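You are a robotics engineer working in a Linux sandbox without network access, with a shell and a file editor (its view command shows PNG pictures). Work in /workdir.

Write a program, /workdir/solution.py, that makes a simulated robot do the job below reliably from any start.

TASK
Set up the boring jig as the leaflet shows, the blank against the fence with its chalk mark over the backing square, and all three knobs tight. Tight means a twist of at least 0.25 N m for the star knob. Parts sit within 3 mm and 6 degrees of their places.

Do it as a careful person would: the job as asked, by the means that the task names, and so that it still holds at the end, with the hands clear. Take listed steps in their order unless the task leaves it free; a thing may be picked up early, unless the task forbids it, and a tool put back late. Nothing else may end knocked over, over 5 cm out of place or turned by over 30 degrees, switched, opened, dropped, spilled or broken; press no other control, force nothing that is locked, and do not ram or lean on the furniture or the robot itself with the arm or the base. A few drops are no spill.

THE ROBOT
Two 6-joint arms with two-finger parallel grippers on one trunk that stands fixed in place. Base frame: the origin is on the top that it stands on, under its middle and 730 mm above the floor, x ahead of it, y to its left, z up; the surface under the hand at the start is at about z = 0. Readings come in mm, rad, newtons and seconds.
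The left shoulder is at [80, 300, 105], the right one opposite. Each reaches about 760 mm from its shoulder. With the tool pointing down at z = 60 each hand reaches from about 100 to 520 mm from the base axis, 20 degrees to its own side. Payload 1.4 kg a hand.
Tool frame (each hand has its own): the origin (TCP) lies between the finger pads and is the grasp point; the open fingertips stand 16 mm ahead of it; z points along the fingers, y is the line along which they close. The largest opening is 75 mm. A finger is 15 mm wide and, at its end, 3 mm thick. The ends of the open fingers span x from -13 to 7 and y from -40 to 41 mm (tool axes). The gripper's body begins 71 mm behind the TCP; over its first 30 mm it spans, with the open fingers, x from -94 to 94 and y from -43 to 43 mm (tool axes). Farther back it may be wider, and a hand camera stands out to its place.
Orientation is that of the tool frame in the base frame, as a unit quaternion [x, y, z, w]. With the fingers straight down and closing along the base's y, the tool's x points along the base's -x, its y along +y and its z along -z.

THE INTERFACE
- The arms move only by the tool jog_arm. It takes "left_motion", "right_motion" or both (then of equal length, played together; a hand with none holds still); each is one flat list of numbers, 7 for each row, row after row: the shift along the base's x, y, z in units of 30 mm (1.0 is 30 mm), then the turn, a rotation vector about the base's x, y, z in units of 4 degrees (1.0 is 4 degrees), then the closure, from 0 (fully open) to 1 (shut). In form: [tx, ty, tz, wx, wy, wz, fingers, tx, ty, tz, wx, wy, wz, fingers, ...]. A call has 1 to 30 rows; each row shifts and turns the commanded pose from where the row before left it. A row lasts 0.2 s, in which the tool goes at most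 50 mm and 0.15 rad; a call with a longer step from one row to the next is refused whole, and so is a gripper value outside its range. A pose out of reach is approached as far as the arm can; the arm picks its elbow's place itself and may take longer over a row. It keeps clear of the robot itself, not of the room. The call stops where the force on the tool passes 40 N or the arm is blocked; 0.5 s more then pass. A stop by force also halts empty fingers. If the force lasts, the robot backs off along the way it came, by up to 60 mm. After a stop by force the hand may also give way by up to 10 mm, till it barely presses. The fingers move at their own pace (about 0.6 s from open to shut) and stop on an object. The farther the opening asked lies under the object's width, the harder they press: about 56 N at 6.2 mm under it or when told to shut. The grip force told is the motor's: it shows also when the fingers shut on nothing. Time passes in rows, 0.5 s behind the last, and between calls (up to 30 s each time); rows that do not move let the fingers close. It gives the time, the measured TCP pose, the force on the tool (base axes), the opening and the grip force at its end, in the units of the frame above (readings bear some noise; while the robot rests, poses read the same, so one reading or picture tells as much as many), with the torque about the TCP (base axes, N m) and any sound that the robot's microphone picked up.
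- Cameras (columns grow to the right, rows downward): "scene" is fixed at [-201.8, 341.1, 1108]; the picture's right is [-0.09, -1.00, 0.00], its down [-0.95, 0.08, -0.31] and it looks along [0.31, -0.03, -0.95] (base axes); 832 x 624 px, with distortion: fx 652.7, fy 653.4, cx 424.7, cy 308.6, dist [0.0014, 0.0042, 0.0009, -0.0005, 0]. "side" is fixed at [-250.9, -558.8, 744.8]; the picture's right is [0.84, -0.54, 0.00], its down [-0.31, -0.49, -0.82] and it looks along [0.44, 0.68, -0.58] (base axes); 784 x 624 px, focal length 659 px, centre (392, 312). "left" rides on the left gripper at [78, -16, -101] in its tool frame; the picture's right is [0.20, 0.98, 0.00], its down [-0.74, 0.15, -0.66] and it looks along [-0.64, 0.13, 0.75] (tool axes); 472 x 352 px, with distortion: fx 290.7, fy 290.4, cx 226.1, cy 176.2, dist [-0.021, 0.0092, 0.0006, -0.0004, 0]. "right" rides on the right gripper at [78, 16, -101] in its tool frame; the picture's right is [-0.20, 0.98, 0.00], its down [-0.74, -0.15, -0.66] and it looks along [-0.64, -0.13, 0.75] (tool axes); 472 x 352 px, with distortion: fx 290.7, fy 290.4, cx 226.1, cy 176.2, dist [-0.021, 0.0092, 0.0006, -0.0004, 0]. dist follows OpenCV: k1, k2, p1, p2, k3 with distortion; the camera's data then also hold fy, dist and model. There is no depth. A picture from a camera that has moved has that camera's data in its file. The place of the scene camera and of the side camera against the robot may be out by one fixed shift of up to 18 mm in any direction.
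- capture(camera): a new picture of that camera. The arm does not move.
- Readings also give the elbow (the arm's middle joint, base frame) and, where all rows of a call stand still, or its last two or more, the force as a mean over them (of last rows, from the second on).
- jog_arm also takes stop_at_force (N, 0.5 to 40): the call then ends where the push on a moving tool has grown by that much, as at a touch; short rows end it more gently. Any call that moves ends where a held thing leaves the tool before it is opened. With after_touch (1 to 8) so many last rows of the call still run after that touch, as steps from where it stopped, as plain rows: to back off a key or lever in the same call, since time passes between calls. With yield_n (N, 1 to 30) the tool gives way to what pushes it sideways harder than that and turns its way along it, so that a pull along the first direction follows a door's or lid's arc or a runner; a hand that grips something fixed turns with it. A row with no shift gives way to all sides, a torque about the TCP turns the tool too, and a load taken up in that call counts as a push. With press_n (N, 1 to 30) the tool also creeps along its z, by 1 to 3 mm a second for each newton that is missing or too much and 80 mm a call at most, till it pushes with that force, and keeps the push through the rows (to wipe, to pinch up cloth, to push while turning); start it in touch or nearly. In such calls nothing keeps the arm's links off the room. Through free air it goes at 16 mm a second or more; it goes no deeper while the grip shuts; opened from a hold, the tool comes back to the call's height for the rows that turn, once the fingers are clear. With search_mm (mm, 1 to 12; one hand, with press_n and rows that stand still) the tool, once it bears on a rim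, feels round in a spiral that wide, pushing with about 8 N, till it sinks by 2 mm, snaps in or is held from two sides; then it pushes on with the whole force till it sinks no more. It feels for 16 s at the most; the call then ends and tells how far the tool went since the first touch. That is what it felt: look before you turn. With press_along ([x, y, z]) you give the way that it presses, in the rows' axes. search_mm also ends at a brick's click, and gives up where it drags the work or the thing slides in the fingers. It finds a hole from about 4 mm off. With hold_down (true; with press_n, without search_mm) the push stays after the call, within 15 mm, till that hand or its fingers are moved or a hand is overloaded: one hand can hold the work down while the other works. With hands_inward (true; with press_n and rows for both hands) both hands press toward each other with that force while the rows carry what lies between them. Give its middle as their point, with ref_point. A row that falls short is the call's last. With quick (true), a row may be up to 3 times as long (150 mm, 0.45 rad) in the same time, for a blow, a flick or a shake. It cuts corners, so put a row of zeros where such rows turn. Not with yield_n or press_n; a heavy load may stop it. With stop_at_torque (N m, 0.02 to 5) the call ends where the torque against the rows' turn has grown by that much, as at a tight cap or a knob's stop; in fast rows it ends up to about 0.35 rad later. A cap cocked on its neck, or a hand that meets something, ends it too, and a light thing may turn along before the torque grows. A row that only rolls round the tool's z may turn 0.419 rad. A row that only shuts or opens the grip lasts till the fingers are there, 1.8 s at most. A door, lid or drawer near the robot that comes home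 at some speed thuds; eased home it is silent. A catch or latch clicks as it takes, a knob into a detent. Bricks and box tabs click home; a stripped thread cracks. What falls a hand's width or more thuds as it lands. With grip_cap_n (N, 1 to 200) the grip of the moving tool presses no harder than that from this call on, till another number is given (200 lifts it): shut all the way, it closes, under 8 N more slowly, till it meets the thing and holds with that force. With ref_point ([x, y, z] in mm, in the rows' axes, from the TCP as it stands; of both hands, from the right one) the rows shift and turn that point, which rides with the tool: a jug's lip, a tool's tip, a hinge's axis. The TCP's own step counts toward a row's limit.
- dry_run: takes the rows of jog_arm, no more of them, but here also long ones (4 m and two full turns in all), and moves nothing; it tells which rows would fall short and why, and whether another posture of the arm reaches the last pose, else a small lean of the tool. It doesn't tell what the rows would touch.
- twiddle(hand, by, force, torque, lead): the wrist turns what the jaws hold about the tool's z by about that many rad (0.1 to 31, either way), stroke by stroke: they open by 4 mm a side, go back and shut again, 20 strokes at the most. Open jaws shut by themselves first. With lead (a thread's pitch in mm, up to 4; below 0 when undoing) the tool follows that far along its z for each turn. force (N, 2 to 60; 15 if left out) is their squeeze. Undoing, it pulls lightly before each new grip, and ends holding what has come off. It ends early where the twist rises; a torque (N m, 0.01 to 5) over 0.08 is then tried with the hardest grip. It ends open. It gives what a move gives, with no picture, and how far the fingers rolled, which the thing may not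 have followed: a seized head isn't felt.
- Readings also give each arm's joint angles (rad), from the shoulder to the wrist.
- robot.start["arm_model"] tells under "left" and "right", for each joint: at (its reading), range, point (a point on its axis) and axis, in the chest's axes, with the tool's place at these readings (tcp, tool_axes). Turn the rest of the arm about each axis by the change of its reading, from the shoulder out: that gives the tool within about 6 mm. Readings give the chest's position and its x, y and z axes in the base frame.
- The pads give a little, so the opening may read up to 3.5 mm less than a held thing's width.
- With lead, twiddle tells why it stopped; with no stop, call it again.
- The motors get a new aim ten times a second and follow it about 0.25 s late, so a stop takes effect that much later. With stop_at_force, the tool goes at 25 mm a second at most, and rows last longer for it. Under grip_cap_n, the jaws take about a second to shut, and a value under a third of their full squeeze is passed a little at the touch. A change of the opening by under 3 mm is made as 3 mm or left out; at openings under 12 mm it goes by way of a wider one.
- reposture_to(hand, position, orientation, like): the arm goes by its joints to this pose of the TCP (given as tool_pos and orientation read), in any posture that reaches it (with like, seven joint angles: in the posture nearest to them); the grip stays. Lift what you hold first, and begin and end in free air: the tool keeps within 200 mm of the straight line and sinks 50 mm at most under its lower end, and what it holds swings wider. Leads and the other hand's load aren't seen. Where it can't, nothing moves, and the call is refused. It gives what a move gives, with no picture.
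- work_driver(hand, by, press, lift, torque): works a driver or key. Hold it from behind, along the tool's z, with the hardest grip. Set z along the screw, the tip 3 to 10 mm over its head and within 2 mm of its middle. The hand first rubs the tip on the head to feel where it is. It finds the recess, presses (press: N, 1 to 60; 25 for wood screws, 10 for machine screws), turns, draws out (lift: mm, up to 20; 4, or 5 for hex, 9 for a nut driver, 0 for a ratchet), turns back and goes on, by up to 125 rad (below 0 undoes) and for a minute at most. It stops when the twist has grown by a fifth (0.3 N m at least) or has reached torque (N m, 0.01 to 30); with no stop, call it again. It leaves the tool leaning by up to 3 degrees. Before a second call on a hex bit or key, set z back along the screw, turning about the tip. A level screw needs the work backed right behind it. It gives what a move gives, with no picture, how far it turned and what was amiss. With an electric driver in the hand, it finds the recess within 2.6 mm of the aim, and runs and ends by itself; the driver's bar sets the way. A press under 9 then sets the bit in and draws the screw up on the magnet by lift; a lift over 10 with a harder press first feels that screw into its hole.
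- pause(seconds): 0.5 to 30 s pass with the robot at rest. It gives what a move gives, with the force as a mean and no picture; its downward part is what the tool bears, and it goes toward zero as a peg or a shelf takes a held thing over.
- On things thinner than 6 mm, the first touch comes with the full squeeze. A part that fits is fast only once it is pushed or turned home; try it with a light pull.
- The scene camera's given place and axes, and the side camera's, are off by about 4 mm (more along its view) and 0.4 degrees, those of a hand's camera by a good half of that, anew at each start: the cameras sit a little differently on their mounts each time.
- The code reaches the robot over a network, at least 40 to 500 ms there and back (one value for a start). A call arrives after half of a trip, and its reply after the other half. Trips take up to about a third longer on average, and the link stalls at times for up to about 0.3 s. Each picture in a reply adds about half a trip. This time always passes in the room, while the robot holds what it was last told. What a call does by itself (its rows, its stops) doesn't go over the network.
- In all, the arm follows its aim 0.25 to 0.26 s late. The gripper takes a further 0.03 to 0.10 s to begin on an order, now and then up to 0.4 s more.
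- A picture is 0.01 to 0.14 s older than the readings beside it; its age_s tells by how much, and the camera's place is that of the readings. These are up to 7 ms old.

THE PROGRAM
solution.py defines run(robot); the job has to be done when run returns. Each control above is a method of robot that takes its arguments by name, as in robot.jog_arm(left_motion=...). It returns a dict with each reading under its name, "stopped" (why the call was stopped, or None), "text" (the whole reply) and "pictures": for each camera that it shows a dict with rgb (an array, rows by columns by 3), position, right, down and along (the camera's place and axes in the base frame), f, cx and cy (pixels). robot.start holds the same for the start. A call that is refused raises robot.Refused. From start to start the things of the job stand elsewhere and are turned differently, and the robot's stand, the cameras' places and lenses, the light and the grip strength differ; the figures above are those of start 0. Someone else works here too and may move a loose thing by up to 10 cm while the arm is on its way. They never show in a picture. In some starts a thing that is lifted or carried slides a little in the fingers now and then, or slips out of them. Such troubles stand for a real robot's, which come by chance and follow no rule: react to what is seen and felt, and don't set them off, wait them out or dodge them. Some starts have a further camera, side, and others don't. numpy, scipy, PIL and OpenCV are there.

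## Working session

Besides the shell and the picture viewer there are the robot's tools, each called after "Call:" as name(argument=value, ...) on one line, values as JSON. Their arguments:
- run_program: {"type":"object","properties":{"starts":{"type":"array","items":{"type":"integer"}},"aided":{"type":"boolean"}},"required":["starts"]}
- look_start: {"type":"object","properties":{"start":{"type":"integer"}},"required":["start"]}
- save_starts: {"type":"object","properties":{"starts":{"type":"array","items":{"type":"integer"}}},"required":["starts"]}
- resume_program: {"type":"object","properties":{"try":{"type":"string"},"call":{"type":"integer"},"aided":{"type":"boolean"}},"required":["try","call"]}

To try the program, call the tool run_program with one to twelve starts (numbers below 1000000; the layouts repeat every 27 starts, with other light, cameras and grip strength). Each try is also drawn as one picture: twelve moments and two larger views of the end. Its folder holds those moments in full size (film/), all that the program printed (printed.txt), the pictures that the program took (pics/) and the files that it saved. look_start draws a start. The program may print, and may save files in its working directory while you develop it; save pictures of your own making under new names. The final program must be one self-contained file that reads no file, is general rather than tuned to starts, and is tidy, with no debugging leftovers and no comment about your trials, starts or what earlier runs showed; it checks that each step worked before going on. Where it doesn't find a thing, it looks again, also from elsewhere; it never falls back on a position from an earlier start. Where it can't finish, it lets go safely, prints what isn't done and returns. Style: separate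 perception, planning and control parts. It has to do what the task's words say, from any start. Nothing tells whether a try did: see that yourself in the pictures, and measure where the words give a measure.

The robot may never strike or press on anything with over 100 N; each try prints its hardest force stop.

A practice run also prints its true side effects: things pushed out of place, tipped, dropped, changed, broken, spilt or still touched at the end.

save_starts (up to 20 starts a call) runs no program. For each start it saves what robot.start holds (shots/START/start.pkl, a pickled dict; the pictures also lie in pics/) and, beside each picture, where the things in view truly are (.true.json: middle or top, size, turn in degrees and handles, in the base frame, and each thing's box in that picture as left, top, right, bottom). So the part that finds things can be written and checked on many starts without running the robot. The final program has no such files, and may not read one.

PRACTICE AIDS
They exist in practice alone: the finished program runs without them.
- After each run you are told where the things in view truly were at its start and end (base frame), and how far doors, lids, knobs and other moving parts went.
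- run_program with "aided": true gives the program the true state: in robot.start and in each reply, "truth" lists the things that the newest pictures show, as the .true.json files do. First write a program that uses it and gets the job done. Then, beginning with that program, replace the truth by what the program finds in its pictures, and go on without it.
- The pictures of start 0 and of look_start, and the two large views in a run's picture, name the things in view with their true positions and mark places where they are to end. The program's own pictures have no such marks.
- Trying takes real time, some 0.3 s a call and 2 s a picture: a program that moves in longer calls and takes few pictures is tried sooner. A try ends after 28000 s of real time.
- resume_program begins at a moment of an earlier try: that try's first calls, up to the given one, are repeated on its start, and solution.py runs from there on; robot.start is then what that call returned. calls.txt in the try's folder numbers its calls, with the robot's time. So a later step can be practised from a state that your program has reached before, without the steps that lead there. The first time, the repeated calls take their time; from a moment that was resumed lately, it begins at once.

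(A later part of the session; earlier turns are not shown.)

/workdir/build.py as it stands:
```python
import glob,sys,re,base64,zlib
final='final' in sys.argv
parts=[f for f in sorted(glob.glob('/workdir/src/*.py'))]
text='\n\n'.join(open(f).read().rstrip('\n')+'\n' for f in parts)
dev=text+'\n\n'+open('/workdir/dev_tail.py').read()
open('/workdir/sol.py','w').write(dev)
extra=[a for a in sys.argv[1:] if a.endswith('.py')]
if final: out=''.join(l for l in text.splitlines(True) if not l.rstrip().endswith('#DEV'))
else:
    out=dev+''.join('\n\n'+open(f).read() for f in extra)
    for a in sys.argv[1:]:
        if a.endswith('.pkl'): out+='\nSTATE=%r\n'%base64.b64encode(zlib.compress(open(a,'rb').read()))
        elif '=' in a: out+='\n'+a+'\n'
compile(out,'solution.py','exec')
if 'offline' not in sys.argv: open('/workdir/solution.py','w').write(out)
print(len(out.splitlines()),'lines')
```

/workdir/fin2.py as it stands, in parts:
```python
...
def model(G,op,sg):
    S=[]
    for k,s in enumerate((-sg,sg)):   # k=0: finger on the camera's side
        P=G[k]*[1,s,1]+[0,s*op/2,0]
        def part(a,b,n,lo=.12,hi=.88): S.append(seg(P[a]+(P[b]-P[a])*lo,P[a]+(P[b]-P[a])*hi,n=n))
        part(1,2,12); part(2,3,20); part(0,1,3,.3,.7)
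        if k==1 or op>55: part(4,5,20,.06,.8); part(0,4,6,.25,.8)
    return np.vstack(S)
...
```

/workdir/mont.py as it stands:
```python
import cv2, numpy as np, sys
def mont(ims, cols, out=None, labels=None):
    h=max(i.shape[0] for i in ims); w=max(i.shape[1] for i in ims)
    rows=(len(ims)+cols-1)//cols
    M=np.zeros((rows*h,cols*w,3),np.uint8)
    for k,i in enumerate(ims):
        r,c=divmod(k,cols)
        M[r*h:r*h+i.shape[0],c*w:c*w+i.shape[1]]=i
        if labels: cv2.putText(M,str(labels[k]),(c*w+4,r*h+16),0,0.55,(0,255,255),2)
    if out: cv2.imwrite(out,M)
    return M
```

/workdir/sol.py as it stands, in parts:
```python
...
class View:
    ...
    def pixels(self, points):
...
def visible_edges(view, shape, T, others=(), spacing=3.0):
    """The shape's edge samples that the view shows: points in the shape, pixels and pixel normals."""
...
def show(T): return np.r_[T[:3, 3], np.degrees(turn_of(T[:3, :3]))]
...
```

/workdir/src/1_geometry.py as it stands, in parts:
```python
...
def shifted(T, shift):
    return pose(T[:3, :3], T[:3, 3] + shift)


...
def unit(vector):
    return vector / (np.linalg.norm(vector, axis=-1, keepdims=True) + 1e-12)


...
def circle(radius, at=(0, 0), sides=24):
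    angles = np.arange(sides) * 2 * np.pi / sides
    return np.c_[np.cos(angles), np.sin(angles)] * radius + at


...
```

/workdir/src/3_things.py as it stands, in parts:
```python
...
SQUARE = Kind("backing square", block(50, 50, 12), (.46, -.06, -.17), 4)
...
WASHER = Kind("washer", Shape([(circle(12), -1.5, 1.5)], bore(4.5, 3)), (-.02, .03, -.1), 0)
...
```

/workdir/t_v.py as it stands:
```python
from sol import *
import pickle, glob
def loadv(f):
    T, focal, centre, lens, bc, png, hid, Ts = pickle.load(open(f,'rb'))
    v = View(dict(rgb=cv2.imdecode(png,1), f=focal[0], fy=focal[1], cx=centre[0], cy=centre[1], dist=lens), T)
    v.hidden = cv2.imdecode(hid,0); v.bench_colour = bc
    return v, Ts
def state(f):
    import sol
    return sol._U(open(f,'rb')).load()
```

Call:
run_program(starts=[24,12,3,5])

```text
start 24: the program ran to its end; ended at 318 s after 132 calls; force stops 0; side effects: jig washer1 is still touched; picture: runs/017_start24/film.png
truly, at the start (base frame, mm): backing square middle [60.0, 129.0, 6.0], turned 26.0 degrees; beech fence middle [420.0, 370.0, 15.0], turned -94.0 degrees; washer middle [371.0, 671.0, 25.0], turned -107.0 degrees; stop pin middle [102.0, 486.0, 18.0], turned -144.0 degrees; washer middle [323.0, 686.0, 25.0], turned -107.0 degrees; stop pin middle [15.0, 573.0, 18.0], turned 12.0 degrees; opener blank middle [360.0, 50.0, 11.0], turned -30.0 degrees; heel block middle [419.0, 155.0, 13.0], turned 101.0 degrees; clamp bar middle [262.0, 166.0, 7.0], turned -92.0 degrees; star knob middle [437.0, 694.0, 14.0], turned 164.0 degrees; star knob middle [435.0, 615.0, 27.0], turned 93.0 degrees; star knob middle [310.0, 595.0, 27.0], turned 177.0 degrees; cross screw middle [463.0, -298.0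, 24.0], turned -90.0 degrees; cross screw middle [463.0, -342.0, 24.0], turned -90.0 degrees; screw block middle [463.0, -320.0, 11.0], turned -90.0 degrees; jig base middle [278.0, 350.0, 41.0], turned -90.0 degrees
truly, at the end (base frame, mm): backing square middle [288.0, 380.0, 32.0], turned 180.0 degrees; beech fence middle [331.0, 350.0, 53.0], turned -90.0 degrees; washer middle [371.0, 671.0, 25.0], turned -107.0 degrees; stop pin middle [102.0, 486.0, 18.0], turned -144.0 degrees; washer middle [330.0, 468.0, 86.0], turned -139.0 degrees; stop pin middle [15.0, 573.0, 18.0], turned 12.0 degrees; opener blank middle [360.0, 50.0, 11.0], turned -30.0 degrees; heel block middle [419.0, 155.0, 13.0], turned 101.0 degrees; clamp bar middle [262.0, 166.0, 7.0], turned -92.0 degrees; star knob middle [437.0, 694.0, 14.0], turned 164.0 degrees; star knob middle [435.0, 615.0, 27.0], turned 93.0 degrees; star knob middle [310.0, 595.0, 27.0], turned 177.0 degrees; cross screw middle [463.0, -298.0, 24.0], turned -90.0 degrees; cross screw middle [463.0, -342.0, 24.0], turned -90.0 degrees; screw block middle [463.0, -320.0, 11.0], turned -90.0 degrees; jig base middle [278.0, 350.0, 41.0], turned -90.0 degrees
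lf.steps[self.done])
    ~~~~~~~~^^^^^^^^^^^^^^^^^^^^^^^
  File "solution.py", line 2119, in fit
    hands.put(plan)
    ~~~~~~~~~^^^^^^
  File "solution.py", line 1941, in put
    raise Trouble(f"the {kind.name} does not go into its place")
<run_path>.Trouble: the washer does not go into its place

start 12: the program ran to its end; ended at 182 s after 65 calls; force stops 0; side effects: jig backer is still touched; picture: runs/017_start12/film.png
truly, at the start (base frame, mm): backing square middle [104.0, 86.0, 6.0], turned 21.0 degrees; beech fence middle [423.0, 250.0, 15.0], turned -90.0 degrees; washer middle [335.0, 527.0, 25.0], turned -90.0 degrees; stop pin middle [481.0, 288.0, 18.0], turned 86.0 degrees; washer middle [285.0, 527.0, 25.0], turned -90.0 degrees; stop pin middle [281.0, 604.0, 18.0], turned 111.0 degrees; opener blank middle [174.0, -65.0, 11.0], turned -14.0 degrees; heel block middle [366.0, -25.0, 13.0], turned -144.0 degrees; clamp bar middle [313.0, -133.0, 7.0], turned -100.0 degrees; star knob middle [484.0, 522.0, 12.0], turned 124.0 degrees; star knob middle [464.0, 446.0, 12.0], turned -141.0 degrees; star knob middle [289.0, 468.0, 27.0], turned -113.0 degrees; cross screwdriver middle [338.0, -225.0, 15.0], turned 0.0 degrees; stop holder middle [208.0, 485.0, 10.0], turned -90.0 degrees; screw block middle [463.0, -420.0, 11.0], turned -90.0 degrees; cast opener middle [258.0, -315.0, 17.0], turned 0.0 degrees
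truly, at the end (base frame, mm): backing square middle [287.0, 275.0, 50.0], turned 180.0 degrees; beech fence middle [423.0, 250.0, 15.0], turned -90.0 degrees; washer middle [335.0, 527.0, 25.0], turned -90.0 degrees; stop pin middle [481.0, 288.0, 18.0], turned 86.0 degrees; washer middle [285.0, 527.0, 25.0], turned -90.0 degrees; stop pin middle [281.0, 604.0, 18.0], turned 111.0 degrees; opener blank middle [174.0, -65.0, 11.0], turned -14.0 degrees; heel block middle [366.0, -25.0, 13.0], turned -144.0 degrees; clamp bar middle [313.0, -133.0, 7.0], turned -100.0 degrees; star knob middle [484.0, 522.0, 12.0], turned 124.0 degrees; star knob middle [464.0, 446.0, 12.0], turned -141.0 degrees; star knob middle [289.0, 468.0, 27.0], turned -113.0 degrees; jig base middle [278.0, 250.0, 41.0], turned -90.0 degrees; cross screwdriver middle [338.0, -225.0, 15.0], turned 0.0 degrees; screw block middle [463.0, -420.0, 11.0], turned -90.0 degrees; cast opener middle [258.0, -315.0, 17.0], turned 0.0 degrees
[self.done])
    ~~~~~~~~^^^^^^^^^^^^^^^^^^^^^^^
  File "solution.py", line 2119, in fit
    hands.put(plan)
    ~~~~~~~~~^^^^^^
  File "solution.py", line 1941, in put
    raise Trouble(f"the {kind.name} does not go into its place")
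<run_path>.Trouble: the backing square does not go into its place

start 3: the program ran to its end; ended at 148 s after 59 calls; force stops 0; side effects: jig backer is still touched; jig base is still touched; picture: runs/017_start3/film.png
truly, at the start (base frame, mm): backing square middle [228.0, 183.0, 6.0], turned 49.0 degrees; beech fence middle [439.0, 396.0, 15.0], turned -88.0 degrees; washer middle [333.0, 726.0, 25.0], turned -92.0 degrees; stop pin middle [146.0, 607.0, 18.0], turned 28.0 degrees; washer middle [283.0, 728.0, 25.0], turned -92.0 degrees; stop pin middle [107.0, 726.0, 18.0], turned 156.0 degrees; opener blank middle [239.0, 77.0, 11.0], turned -168.0 degrees; heel block middle [116.0, 525.0, 13.0], turned -15.0 degrees; clamp bar middle [474.0, 186.0, 7.0], turned -171.0 degrees; star knob middle [424.0, 777.0, 12.0], turned -156.0 degrees; star knob middle [468.0, 673.0, 12.0], turned -65.0 degrees; star knob middle [336.0, 681.0, 27.0], turned 178.0 degrees; cross screw middle [463.0, -242.0, 24.0], turned -90.0 degrees; thumb nut middle [463.0, -353.0, 23.0], turned -90.0 degrees; oak backboard middle [318.0, -350.0, 41.0], turned -90.0 degrees; screw block middle [463.0, -220.0, 11.0], turned -90.0 degrees
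truly, at the end (base frame, mm): backing square middle [291.0, 484.0, 56.0], turned 90.0 degrees; beech fence middle [439.0, 396.0, 15.0], turned -88.0 degrees; washer middle [333.0, 726.0, 25.0], turned -92.0 degrees; stop pin middle [146.0, 607.0, 18.0], turned 28.0 degrees; washer middle [283.0, 728.0, 25.0], turned -92.0 degrees; stop pin middle [107.0, 726.0, 18.0], turned 156.0 degrees; opener blank middle [239.0, 77.0, 11.0], turned -168.0 degrees; heel block middle [116.0, 525.0, 13.0], turned -15.0 degrees; clamp bar middle [474.0, 186.0, 7.0], turned -171.0 degrees; star knob middle [424.0, 777.0, 12.0], turned -156.0 degrees; star knob middle [468.0, 673.0, 12.0], turned -65.0 degrees; star knob middle [336.0, 681.0, 27.0], turned 178.0 degrees; jig base middle [278.0, 450.0, 41.0], turned -90.0 degrees; cross screw middle [463.0, -242.0, 24.0], turned -90.0 degrees; thumb nut middle [463.0, -353.0, 23.0], turned -90.0 degrees; oak backboard middle [318.0, -350.0, 41.0], turned -90.0 degrees
[self.done])
    ~~~~~~~~^^^^^^^^^^^^^^^^^^^^^^^
  File "solution.py", line 2119, in fit
    hands.put(plan)
    ~~~~~~~~~^^^^^^
  File "solution.py", line 1941, in put
    raise Trouble(f"the {kind.name} does not go into its place")
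<run_path>.Trouble: the backing square does not go into its place

start 5: the program ran to its end; ended at 131 s after 38 calls; force stops 0; side effects: none; picture: runs/017_start5/film.png
truly, at the start (base frame, mm): backing square middle [29.0, -155.0, 6.0], turned 169.0 degrees; beech fence middle [369.0, -21.0, 15.0], turned -87.0 degrees; washer middle [267.0, 298.0, 25.0], turned -91.0 degrees; stop pin middle [387.0, 168.0, 18.0], turned -171.0 degrees; washer middle [217.0, 299.0, 25.0], turned -91.0 degrees; stop pin middle [101.0, -6.0, 18.0], turned -149.0 degrees; opener blank middle [224.0, -303.0, 11.0], turned -145.0 degrees; heel block middle [435.0, -237.0, 13.0], turned 25.0 degrees; clamp bar middle [364.0, -322.0, 7.0], turned -77.0 degrees; star knob middle [408.0, 286.0, 12.0], turned 141.0 degrees; star knob middle [326.0, 233.0, 27.0], turned -91.0 degrees; star knob middle [266.0, 234.0, 27.0], turned -91.0 degrees; knob board middle [275.0, 266.0, 14.0], turned -91.0 degrees; cross screwdriver middle [288.0, -475.0, 15.0], turned 0.0 degrees; stop holder middle [158.0, 235.0, 10.0], turned -90.0 degrees; jig leaflet middle [561.0, 26.0, 133.0], turned -89.0 degrees
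truly, at the end (base frame, mm): backing square middle [29.0, -155.0, 6.0], turned 169.0 degrees; beech fence middle [369.0, -21.0, 15.0], turned -87.0 degrees; washer middle [267.0, 298.0, 25.0], turned -91.0 degrees; stop pin middle [387.0, 168.0, 18.0], turned -171.0 degrees; washer middle [217.0, 299.0, 25.0], turned -91.0 degrees; stop pin middle [101.0, -6.0, 18.0], turned -149.0 degrees; opener blank middle [224.0, -303.0, 11.0], turned -145.0 degrees; heel block middle [435.0, -237.0, 13.0], turned 25.0 degrees; clamp bar middle [364.0, -322.0, 7.0], turned -77.0 degrees; star knob middle [408.0, 286.0, 12.0], turned 141.0 degrees; star knob middle [326.0, 233.0, 27.0], turned -91.0 degrees; star knob middle [266.0, 234.0, 27.0], turned -91.0 degrees; jig base middle [228.0, 0.0, 41.0], turned -90.0 degrees; cross screwdriver middle [288.0, -475.0, 15.0], turned 0.0 degrees; cast opener middle [208.0, -565.0, 17.0], turned 0.0 degrees; jig leaflet middle [561.0, 26.0, 133.0], turned -89.0 degrees
ng, plan)
    ~~~~~~~~~~^^^^^^^^^^^^^
  File "solution.py", line 1830, in take
    self.study(view, thing)
    ~~~~~~~~~~^^^^^^^^^^^^^
  File "solution.py", line 1808, in study
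    raise Trouble(f"the {thing.kind.name} is not where it was")
<run_path>.Trouble: the backing square is not where it was
```

```bash
cd /workdir; for d in runs/017_*; do echo $d; grep -E "STEP|TROUBLE|Error|stopped|adrift" $d/log.txt | cut -c1-110 | tr '\n' ';'; echo; done
```

```text
runs/017_start12
22/63 STEP backing square;65/181 TROUBLE the backing square does not go into its place;
runs/017_start24
18/51 STEP backing square;21/63 TROUBLE the backing square is not under the hand;25/74 TROUBLE the backing square is not where it was;60/151 STEP fence;85/199 STEP left washer;86/204    adrift [ 0.74 -0.05 -0.59] [0.7 0.5 1.1];95/224 TROUBLE the fingers met something beside the washer;97/229    adrift [-0.58  2.12 10.7 ] [-0.5  0.4  0.4];132/318 TROUBLE the washer does not go into its place;
runs/017_start3
19/48 STEP backing square;31/79    adrift [-0.37 -0.48 -7.71] [ 0.3 -0.3  4.4];32/81    adrift [-0.87  0.13 -7.38] [0.1 3.8 7.7];34/83    adrift [-2.03 -4.63 -4.68] [-1.2  2.6  9.9];35/85    adrift [-2.14 -4.23 -4.56] [-1.   2.9 12.4];42/104    adrift [-3.13 -4.05 -4.39] [-5.5  2.6 15.3];43/106    adrift [-2.47 -3.94 -4.2 ] [-4.1  5.2 18.2];53/130    adrift [-4.83 -8.68 -7.46] [-6.1  5.6 23.2];59/148 TROUBLE the backing square does not go into its place;
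runs/017_start5
19/56 STEP backing square;22/71 TROUBLE the backing square is not under the hand;27/90 TROUBLE the backing square is not where it was;33/111 TROUBLE the backing square is not under the hand;38/130 TROUBLE the backing square is not where it was;
```

```bash
cd /workdir && sed -n '/STEP backing/,$p' runs/017_start12/log.txt | cut -c1-130 | head -42; echo; sed -n '/STEP backing/,$p' runs/017_start3/log.txt | cut -c1-130 | head -24; echo;  sed -n '/STEP left washer/,$p' runs/017_start24/log.txt | cut -c1-130 | head -48
```

```text
22/63 STEP backing square
23/79     travel 20 [-0.09  0.95 -0.66]
24/79   examine backing square [0.92 0.53 0.85] [ 1.08 -0.44  0.37 -0.1  -0.02  0.64]
25/79     dry run every row is in reach
25/79  plan left 0 1.19 65 True 12.0
26/82     travel 2 [-0.87 -0.11  0.3 ]
27/82   refine backing square 0.59 190 [-0.12  0.31  0.77 -0.41 -0.11 -0.05]
29/86     settle [0.   0.42 0.14] [ 0.03 -0.03  0.06  0.   -0.02 -0.03]
30/88     at grasp [-0.95 -1.08 -0.35] [0.  0.4 0.6]
31/91     at grasp [ 0.2   0.34 -0.17] [ 0.2 -1.5  0. ]
32/92     gripped 49.0 50 54.0
35/103     travel 30 [ 0.2  -0.17  0.09]
36/103   in hand 0.61 136 [-0.07  0.1  -0.16] [ 0.14 -0.69 -0.22]
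36/103   base True 0.79 463 [-0.65 -0.47  0.49  0.14  0.04 -0.26]
37/106     settle [ 0.02  1.41 -0.03] [ 0.01 -0.12  0.11 -0.03 -0.04  0.06]
38/108     settle [ 1.09  0.42 -0.34] [-0.25 -0.06  0.08 -0.03 -0.12 -0.24]
39/108   in hand 0.68 138 [-0.11  0.06  0.09] [ 0.06 -0.21  0.07]
39/108   base True 0.78 464 [-0.11  0.42 -0.05  0.16  0.12 -0.11]
39/108     lined up [-0.99 -0.82  3.29] [ 0.05 -0.05 -0.41]
40/111     lower 7.0 [ 0.41 -0.33  8.87] [0.8 0.2 1.5]
41/113     lower 2.5 [ 0.34 -0.7   8.64] [0.2 1.6 5.1]
42/120     stirred 4 [ 0.27 -1.71  8.68] [ 1.8 -0.6  3.8]
43/126     stirred 6 [ 0.24 -1.88  8.95] [0.2 0.1 3.7]
45/127   in hand 0.56 138 [-0.03  0.09  0.05] [0.1  0.   0.06]
45/127   or slid 0.66 136 [ 0.73 -0.39  3.96] [  0.06 -22.84  -0.03]
45/127   base True 0.78 442 [-0.23  0.06  0.05  0.1   0.13 -0.14]
46/131     settle [ 0.05 -0.28 -2.89] [-0.25  0.02  0.04 -0.14 -0.04 -0.12]
47/133     settle [-0.98 -0.12 -2.71] [-0.18  0.4   0.11 -0.35 -0.01 -0.12]
48/133   in hand 0.49 136 [ 1.03 -0.14  0.26] [ 0.02  0.14 -0.07]
48/133   or slid 0.65 136 [ 0.02  0.16 -5.6 ] [ 0.05 25.27  0.19]
48/133   base True 0.8 441 [-0.37 -0.26 -0.41  0.26  0.19 -0.2 ]
48/133     lined up [ 1.23  7.94 11.13] [-25.3   -0.37  -0.21]
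49/137     settle [-0.7   0.68  2.68] [-0.22  0.59  0.35 -0.55  0.01 -0.01]
50/139     settle [ 0.28 -0.07  1.83] [-0.28  0.2   0.31 -0.33  0.07 -0.11]
51/139   in hand 0.74 136 [ 0.35 -0.06  0.23] [ 0.11 -1.17  0.12]
51/139   base True 0.75 460 [ 0.65  0.79  0.26  0.19  0.2  -0.05]
51/139     lined up [-0.84 -1.34  0.67] [ 1.28  0.16 -0.15]
52/142     settle [ 1.26 -0.9   1.25] [-0.29  0.01  0.22 -0.23  0.03 -0.2 ]
53/144     settle [0.25 0.49 0.2 ] [-0.28  0.05  0.04 -0.19 -0.15 -0.28]
54/144   in hand 0.61 137 [-0.43  0.24  0.49] [ 0.09 -0.46  0.13]
54/144   base True 0.77 460 [-0.07 -0.46  0.03  0.17  0.11 -0.13]
54/144     lined up [-0.48  0.31  2.26] [ 0.47  0.08 -0.16]

19/48 STEP backing square
20/56     travel 13 [0.27 0.85 0.33]
21/56   examine backing square [1.02 0.6  0.87] [-0.13 -0.01 -1.32 -0.02 -0.02  0.13]
21/56  plan left 0 1.72 65 True 12.0
22/62     travel 17 [-0.19  0.62  0.06]
23/62   refine backing square 0.55 192 [ 0.3   1.18 -0.07  0.01  0.02  0.  ]
25/65     settle [ 0.49 -0.12  0.18] [-0.21 -0.03  0.06  0.01 -0.08 -0.13]
26/67     at grasp [ 0.48 -0.59 -0.39] [ 0.   0.  -0.1]
27/69     gripped 49.0 50 56.2
29/75     travel 17 [ 0.63 -0.03 -0.57]
30/75   in hand 0.54 136 [-0.78  0.26 -0.1 ] [ 0.11 -0.46  0.05]
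30/75   or slid 0.72 136 [ 5.44 -0.2  -1.47] [  0.07 -23.78  -0.16]
30/75   base True 0.78 473 [-0.28  0.78  0.32  0.26  0.07  0.14]
31/79     settle [-0.15 -0.91 -7.37] [-0.14  0.03  0.03 -0.07 -0.11 -0.08]
31/79    adrift [-0.37 -0.48 -7.71] [ 0.3 -0.3  4.4]
32/81     settle [-0.67 -0.35 -7.06] [-0.14  0.03  0.03 -0.07 -0.11 -0.08]
32/81    adrift [-0.87  0.13 -7.38] [0.1 3.8 7.7]
33/81   in hand 0.32 135 [ 0.57  0.07 -0.39] [-0.06 -0.06  0.06]
33/81   or slid 0.56 132 [-6.7  -0.12  2.07] [-0.15 -1.99  0.17]
33/81   base True 0.71 433 [-0.21 -0.79 -0.56  0.1   0.33  0.22]
33/81     lined up [1.02 5.91 6.27] [ 2.28 -1.06 -0.33]
34/83     settle [-1.78 -4.98 -4.24] [-0.14  0.03  0.03 -0.07 -0.11 -0.08]
34/83    adrift [-2.03 -4.63 -4.68] [-1.2  2.6  9.9]
35/85     settle [-1.89 -4.6  -4.14] [-0.14  0.03  0.03 -0.07 -0.11 -0.08]

85/199 STEP left washer
86/204     travel 13 [ 0.74 -0.05 -0.59]
86/204    adrift [ 0.74 -0.05 -0.59] [0.7 0.5 1.1]
87/204   examine washer [0.72 0.69 0.4  0.6  0.55 0.42] [-0.48  0.56  1.11  0.01  0.01  0.  ]
87/204   examine knob board [0.16 0.15 0.44 0.17 0.2  0.51] [-25.54   4.03  -0.4    0.02   0.   -76.53]
87/204   examine washer [0.79 0.82 0.37 0.76 0.78 0.38] [-0.68  1.21 -0.72  0.   -0.01 -0.  ]
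87/204  plan left 0 1.45 39 True 7.0
89/214     travel 30 [-0.14  2.11 10.22]
90/214   refine washer 0.62 103 [ 0.12 -0.19  0.9  -0.03 -0.05  2.62]
92/218     settle [-0.8   0.69  2.21] [-0.19 -0.28 -0.73  0.41 -0.03  0.16]
93/220     settle [0.79 1.05 4.57] [-0.26  0.12 -1.    0.81  0.01  0.13]
94/223     at grasp [0.66 0.72 6.81] [ 0.2 -0.4  0.1]
95/224 TROUBLE the fingers met something beside the washer
97/229     travel 6 [-0.58  2.12 10.7 ]
97/229    adrift [-0.58  2.12 10.7 ] [-0.5  0.4  0.4]
98/229   examine washer [0.64 0.65 0.38 0.49 0.48 0.4 ] [ 0.13  0.11 -0.37  0.02  0.02  0.  ]
98/229   examine knob board [0.41 0.26 0.61 0.35 0.24 0.57] [-4.24  3.63  0.81  0.03  0.09 -0.98]
98/229   examine washer [0.53 0.61 0.33 0.47 0.45 0.4 ] [ 0.61 -0.75  1.51 -0.01 -0.01 -0.  ]
98/229  plan left 0 1.46 39 True 7.0
99/233     travel 4 [-1.25  0.82 -3.12]
100/233   refine washer 0.64 103 [-0.02 -0.35  0.37 -0.02 -0.03  1.91]
102/237     settle [ 0.75  0.42 -0.37] [-0.28  0.79 -1.    1.   -0.12  0.11]
103/239     at grasp [0.48 0.48 0.78] [0.9 1.8 0.7]
104/240     gripped 22.4 24 55.5
106/246     travel 10 [-2.31  1.48 -0.97]
107/246   in hand 0.37 68 [ 0.17 -0.1   0.4 ] [-0.    0.43  0.  ]
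107/246   or slid 0.49 69 [-3.52  0.47  3.95] [0.05 8.56 0.  ]
107/246   base True 0.73 293 [-0.07 -0.42 -0.15  0.12  0.07  0.01]
108/249     settle [-0.01 -0.56 -1.32] [-0.36  0.67 -0.62  0.75 -0.16 -0.08]
109/251     settle [-0.3   0.33 -0.13] [-0.29  0.67 -0.44  0.61 -0.13 -0.15]
110/251   in hand 0.49 70 [-0.    0.09  0.03] [ 0.01 -0.07 -0.  ]
110/251   or slid 0.54 70 [-1.67  0.4   2.59] [ 0.02 -2.75 -0.01]
110/251   base True 0.74 303 [ 0.13 -0.13  0.24  0.04  0.04 -0.02]
110/251     lined up [ 0.24 -0.21  2.98] [-0.09  0.04  0.01]
111/254     lower 2.0 [0.17 0.42 3.71] [0.5 1.2 1.6]
112/257     lower -2.0 [0.42 0.2  3.42] [0.6 1.  4.1]
113/263     stirred 4 [0.6 0.4 3.5] [-0.9  0.   1.9]
114/270     stirred 6 [0.67 0.09 3.55] [-0.4  0.6  1.6]
116/271   in hand 0.54 70 [-0.03  0.02  0.04] [ 0.02 -0.04 -0.01]
116/271   or slid 0.56 70 [-1.85  0.4   2.8 ] [ 0.06 -2.79 -0.02]
116/271   base True 0.73 301 [-0.27  0.04  0.13 -0.04  0.03  0.18]
117/274     settle [-0.38  0.3  -0.96] [-0.31  0.63 -0.37  0.54 -0.08 -0.16]
118/274   in hand 0.51 70 [-0.03 -0.03  0.05] [ 0.02 -0.05 -0.01]
118/274   or slid 0.54 70 [-1.55  0.28  2.36] [ 0.05 -2.24 -0.01]
118/274   base True 0.74 304 [ 0.01  0.04 -0.18 -0.02  0.09  0.18]
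118/274     lined up [ 0.29 -0.34  4.1 ] [-0.15 -0.15  0.18]
119/277     lower 2.0 [0.83 0.08 3.9 ] [1.4 0.8 2. ]
120/279     lower -2.0 [0.81 0.35 3.65] [ 0.8 -0.6  3.2]
```

```bash
cd /workdir && cat > m.py <<'E'
import sys,glob,cv2
from mont import mont
# m.py cols scale run:call ...
cols=int(sys.argv[1]); sc=float(sys.argv[2]); ims=[];lab=[]
for a in sys.argv[3:]:
    r,c=a.split(':')
    for k in c.split(','):
        for f in sorted(glob.glob('runs/%s/o_%04d_*.jpg'%(r,int(k))))[:1]:
            im=cv2.imread(f); s=sc*708/im.shape[1]; ims.append(cv2.resize(im,(int(708*sc),int(528*sc)),interpolation=cv2.INTER_AREA)); lab.append(r[4:]+' '+f.split('/o_')[1][:-4])
mont(ims,cols,'v/a.png',lab)
E
ls runs/017_start12/*.jpg runs/017_start3/*.jpg runs/017_start5/*.jpg runs/017_start24/o_01*.jpg | sed 's/runs.017_//' | tr '\n' ' '
```

```text
start12/o_0021_search.jpg start12/o_0022_search.jpg start12/o_0024_inspect.jpg start12/o_0027_take.jpg start12/o_0036_sight.jpg start12/o_0039_sight.jpg start12/o_0045_sight.jpg start12/o_0048_sight.jpg start12/o_0051_sight.jpg start12/o_0054_sight.jpg start12/o_0059_sight.jpg start12/o_0061_sight.jpg start24/o_0100_take.jpg start24/o_0107_sight.jpg start24/o_0110_sight.jpg start24/o_0116_sight.jpg start24/o_0118_sight.jpg start24/o_0124_sight.jpg start24/o_0127_sight.jpg start3/o_0021_inspect.jpg start3/o_0023_take.jpg start3/o_0030_sight.jpg start3/o_0033_sight.jpg start3/o_0036_sight.jpg start3/o_0041_sight.jpg start3/o_0044_sight.jpg start3/o_0049_sight.jpg start3/o_0052_sight.jpg start3/o_0055_sight.jpg start5/o_0022_inspect.jpg start5/o_0022_take.jpg start5/o_0024_inspect.jpg start5/o_0027_inspect.jpg start5/o_0027_take.jpg start5/o_0030_search.jpg start5/o_0033_inspect.jpg start5/o_0033_take.jpg start5/o_0035_inspect.jpg start5/o_0038_inspect.jpg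 start5/o_0038_take.jpg 
```

```bash
cd /workdir && python3 m.py 3 0.75 017_start12:39,45,48 017_start3:30,33 017_start24:110 017_start5:22,24,27; cp v/a.png v/b.png; sed -n '/STEP backing/,$p' runs/017_start5/log.txt | cut -c1-130 | head -16
```

```text
19/56 STEP backing square
19/56  plan left 24 2.79 65 True 12.0
20/65     travel 12 [-0.55  0.45 -0.28]
21/71     travel 18 [ 0.53 -0.62  0.01]
22/71   refine backing square 0.15 47 [ 0.21 -3.88  0.11 -0.    0.    1.83]
22/71   examine backing square [0.48 0.36 0.51] [ -2.72 -22.58  -2.35   0.01  -0.01   0.26]
22/71   examine backing square [0.8  0.5  0.62 0.57 0.43 0.51] [ -2.06 -34.96  -2.66   0.01   0.01   0.62]
22/71   examine fence [0.38 0.81 0.5 ] [-0.47 -1.9  -0.69  0.16  0.05  0.04]
22/71   examine heel block [1.06 0.65 0.63] [ 0.73 -5.19 -3.02 -0.05 -0.02  0.14]
22/71 TROUBLE the backing square is not under the hand
23/78     travel 20 [ 1.39 -0.32  2.62]
24/78   examine backing square [0.48 0.28 0.74] [-1.18 35.4   8.7  -0.   -0.07 -0.82]
24/78   examine backing square [0.52 0.58 0.34 0.32 0.19 0.76] [-88.41  44.8   41.21  -0.1   -0.03  -3.27]
24/78   examine fence [1.11 0.65 0.76] [-0.79 -1.46 -0.89  0.08 -0.11 -0.03]
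24/78  plan left 0 2.92 59 True 12.0
26/90     travel 36 [ 0.69  0.6  -1.59]
```

View /workdir/v/b.png

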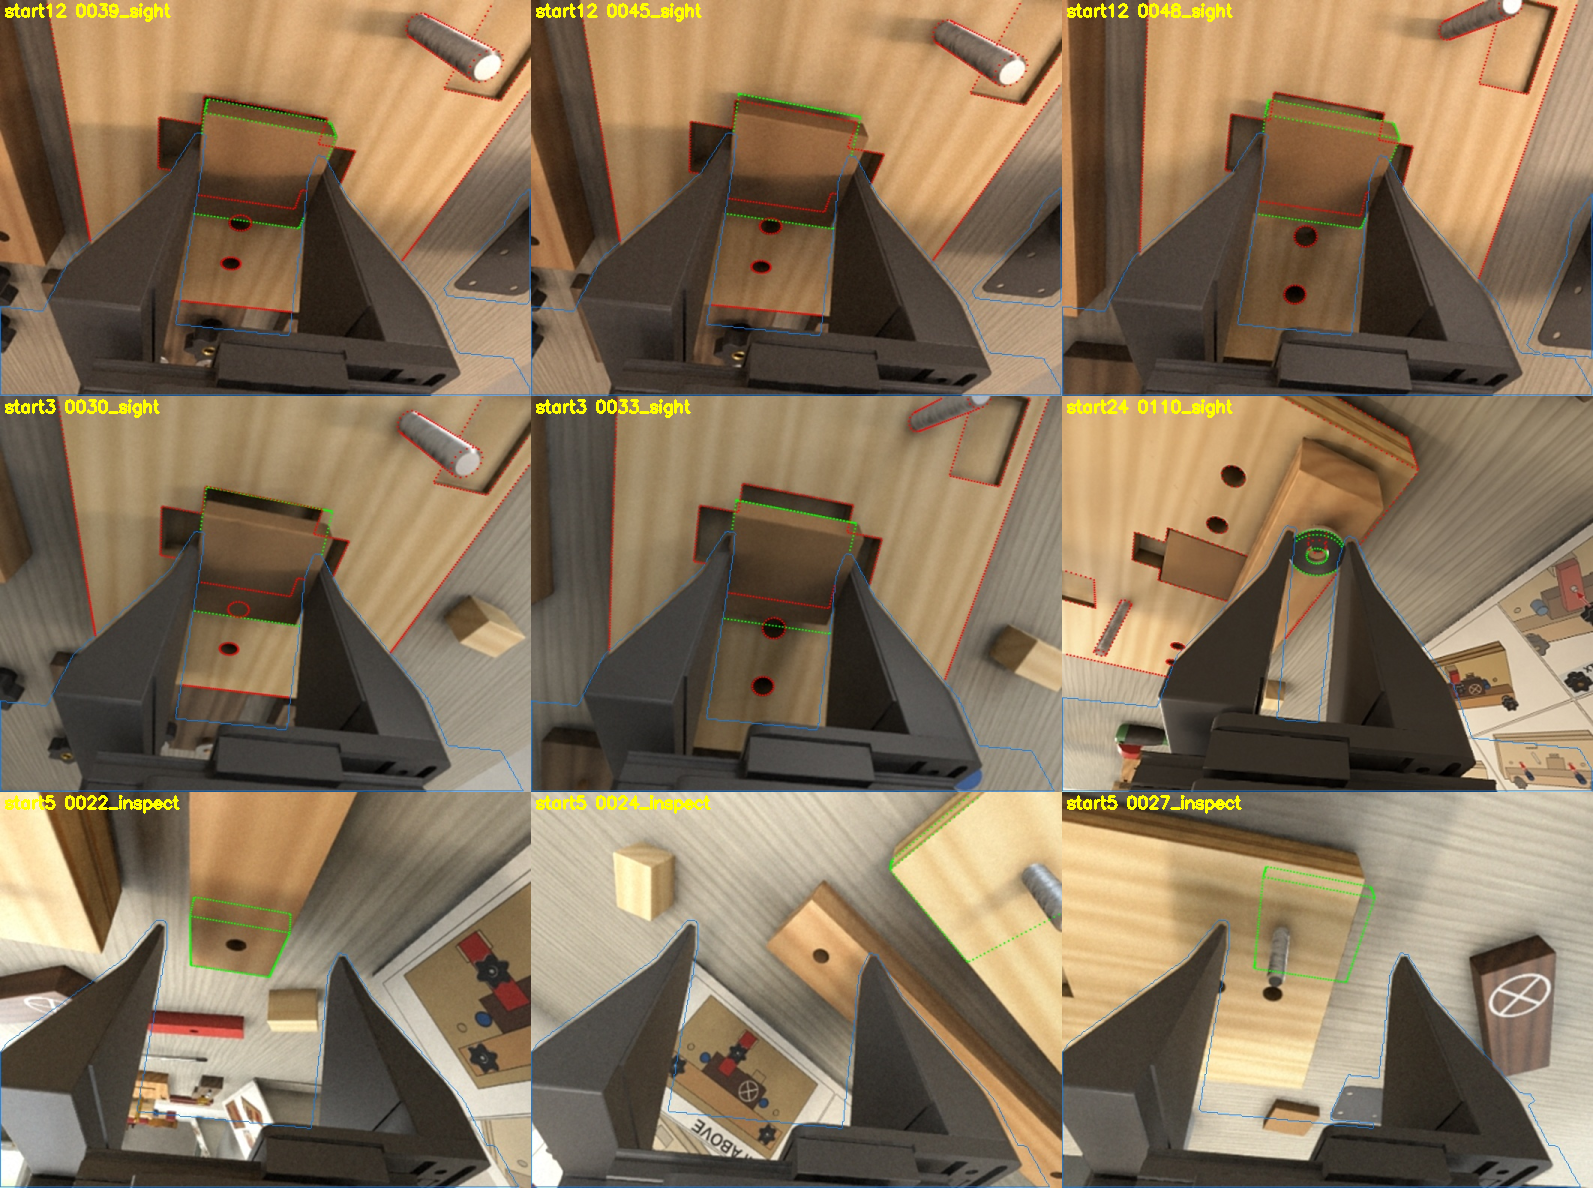

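```bash
cd /workdir && cat > t_z.py <<'E'
from t_v import *
from mont import mont
ims=[];lab=[]
for run,f,st,k,w in (('017_start12','0039','0039',SQUARE,140),('017_start24','0110','0110',WASHER,70)):
    v,Ts=loadv(f'runs/{run}/v_{f}_sight.pkl'); d=state(f'runs/{run}/state_{st}.pkl'); arm=d['plan'].arm
    T=Ts[0]; print(show(T), 'held',show(arm.held),'mount',show(arm.model.mount), 'base', show(d['hands'].world.base.T), 'errors', arm.model.errors[10:])
    for back in (0,4):
        T2=shifted(T,unit(v.eye-T[:3,3])*back)
        c=v.pixels(T[:3,3]); u0,v0=(c-w/2).astype(int); Z=700/w
        im=cv2.resize(v.rgb[v0:v0+w,u0:u0+w,::-1],None,fx=Z,fy=Z,interpolation=cv2.INTER_CUBIC)
        im=(255*(im/255.)**.7).astype(np.uint8)
        for p in visible_edges(v,k.shape,T2)[1]: cv2.circle(im,tuple(((p-(u0,v0)+.5)*Z).astype(int).tolist()),1,(0,255,0),-1)
        ims.append(im);lab.append(f'{f} {back}')
mont(ims,2,'v/a.png',lab)
E
python3 t_z.py; echo "def experiment(job, d): pass" > x5.py; python3 build.py x5.py runs/017_start12/state_0039.pkl
```

```text
[287.25 277.58  47.79   0.11  -0.33 179.48] held [ -2.99   0.15  13.49 127.11 126.55   1.6 ] mount [  77.86  -17.89 -100.65  -34.24  -27.93   74.66] base [278.16 248.38  38.43   0.03   0.22 -90.11] errors [ 0.    0.   -0.   -0.89  0.06 -2.13 -2.11 -1.42  0.49]
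[336.12 462.29  82.92  -0.07   0.07 -30.01] held [  -4.53    0.56   19.11  -66.01 -158.94    4.75] mount [ 74.5  -15.84 -99.59 -34.6  -28.16  74.74] base [282.44 347.57  38.39  -0.     0.06 -90.02] errors [ 0.   -0.   -0.   -1.13  0.08 -1.15 -2.7   1.67 -1.03]
2211 lines
```

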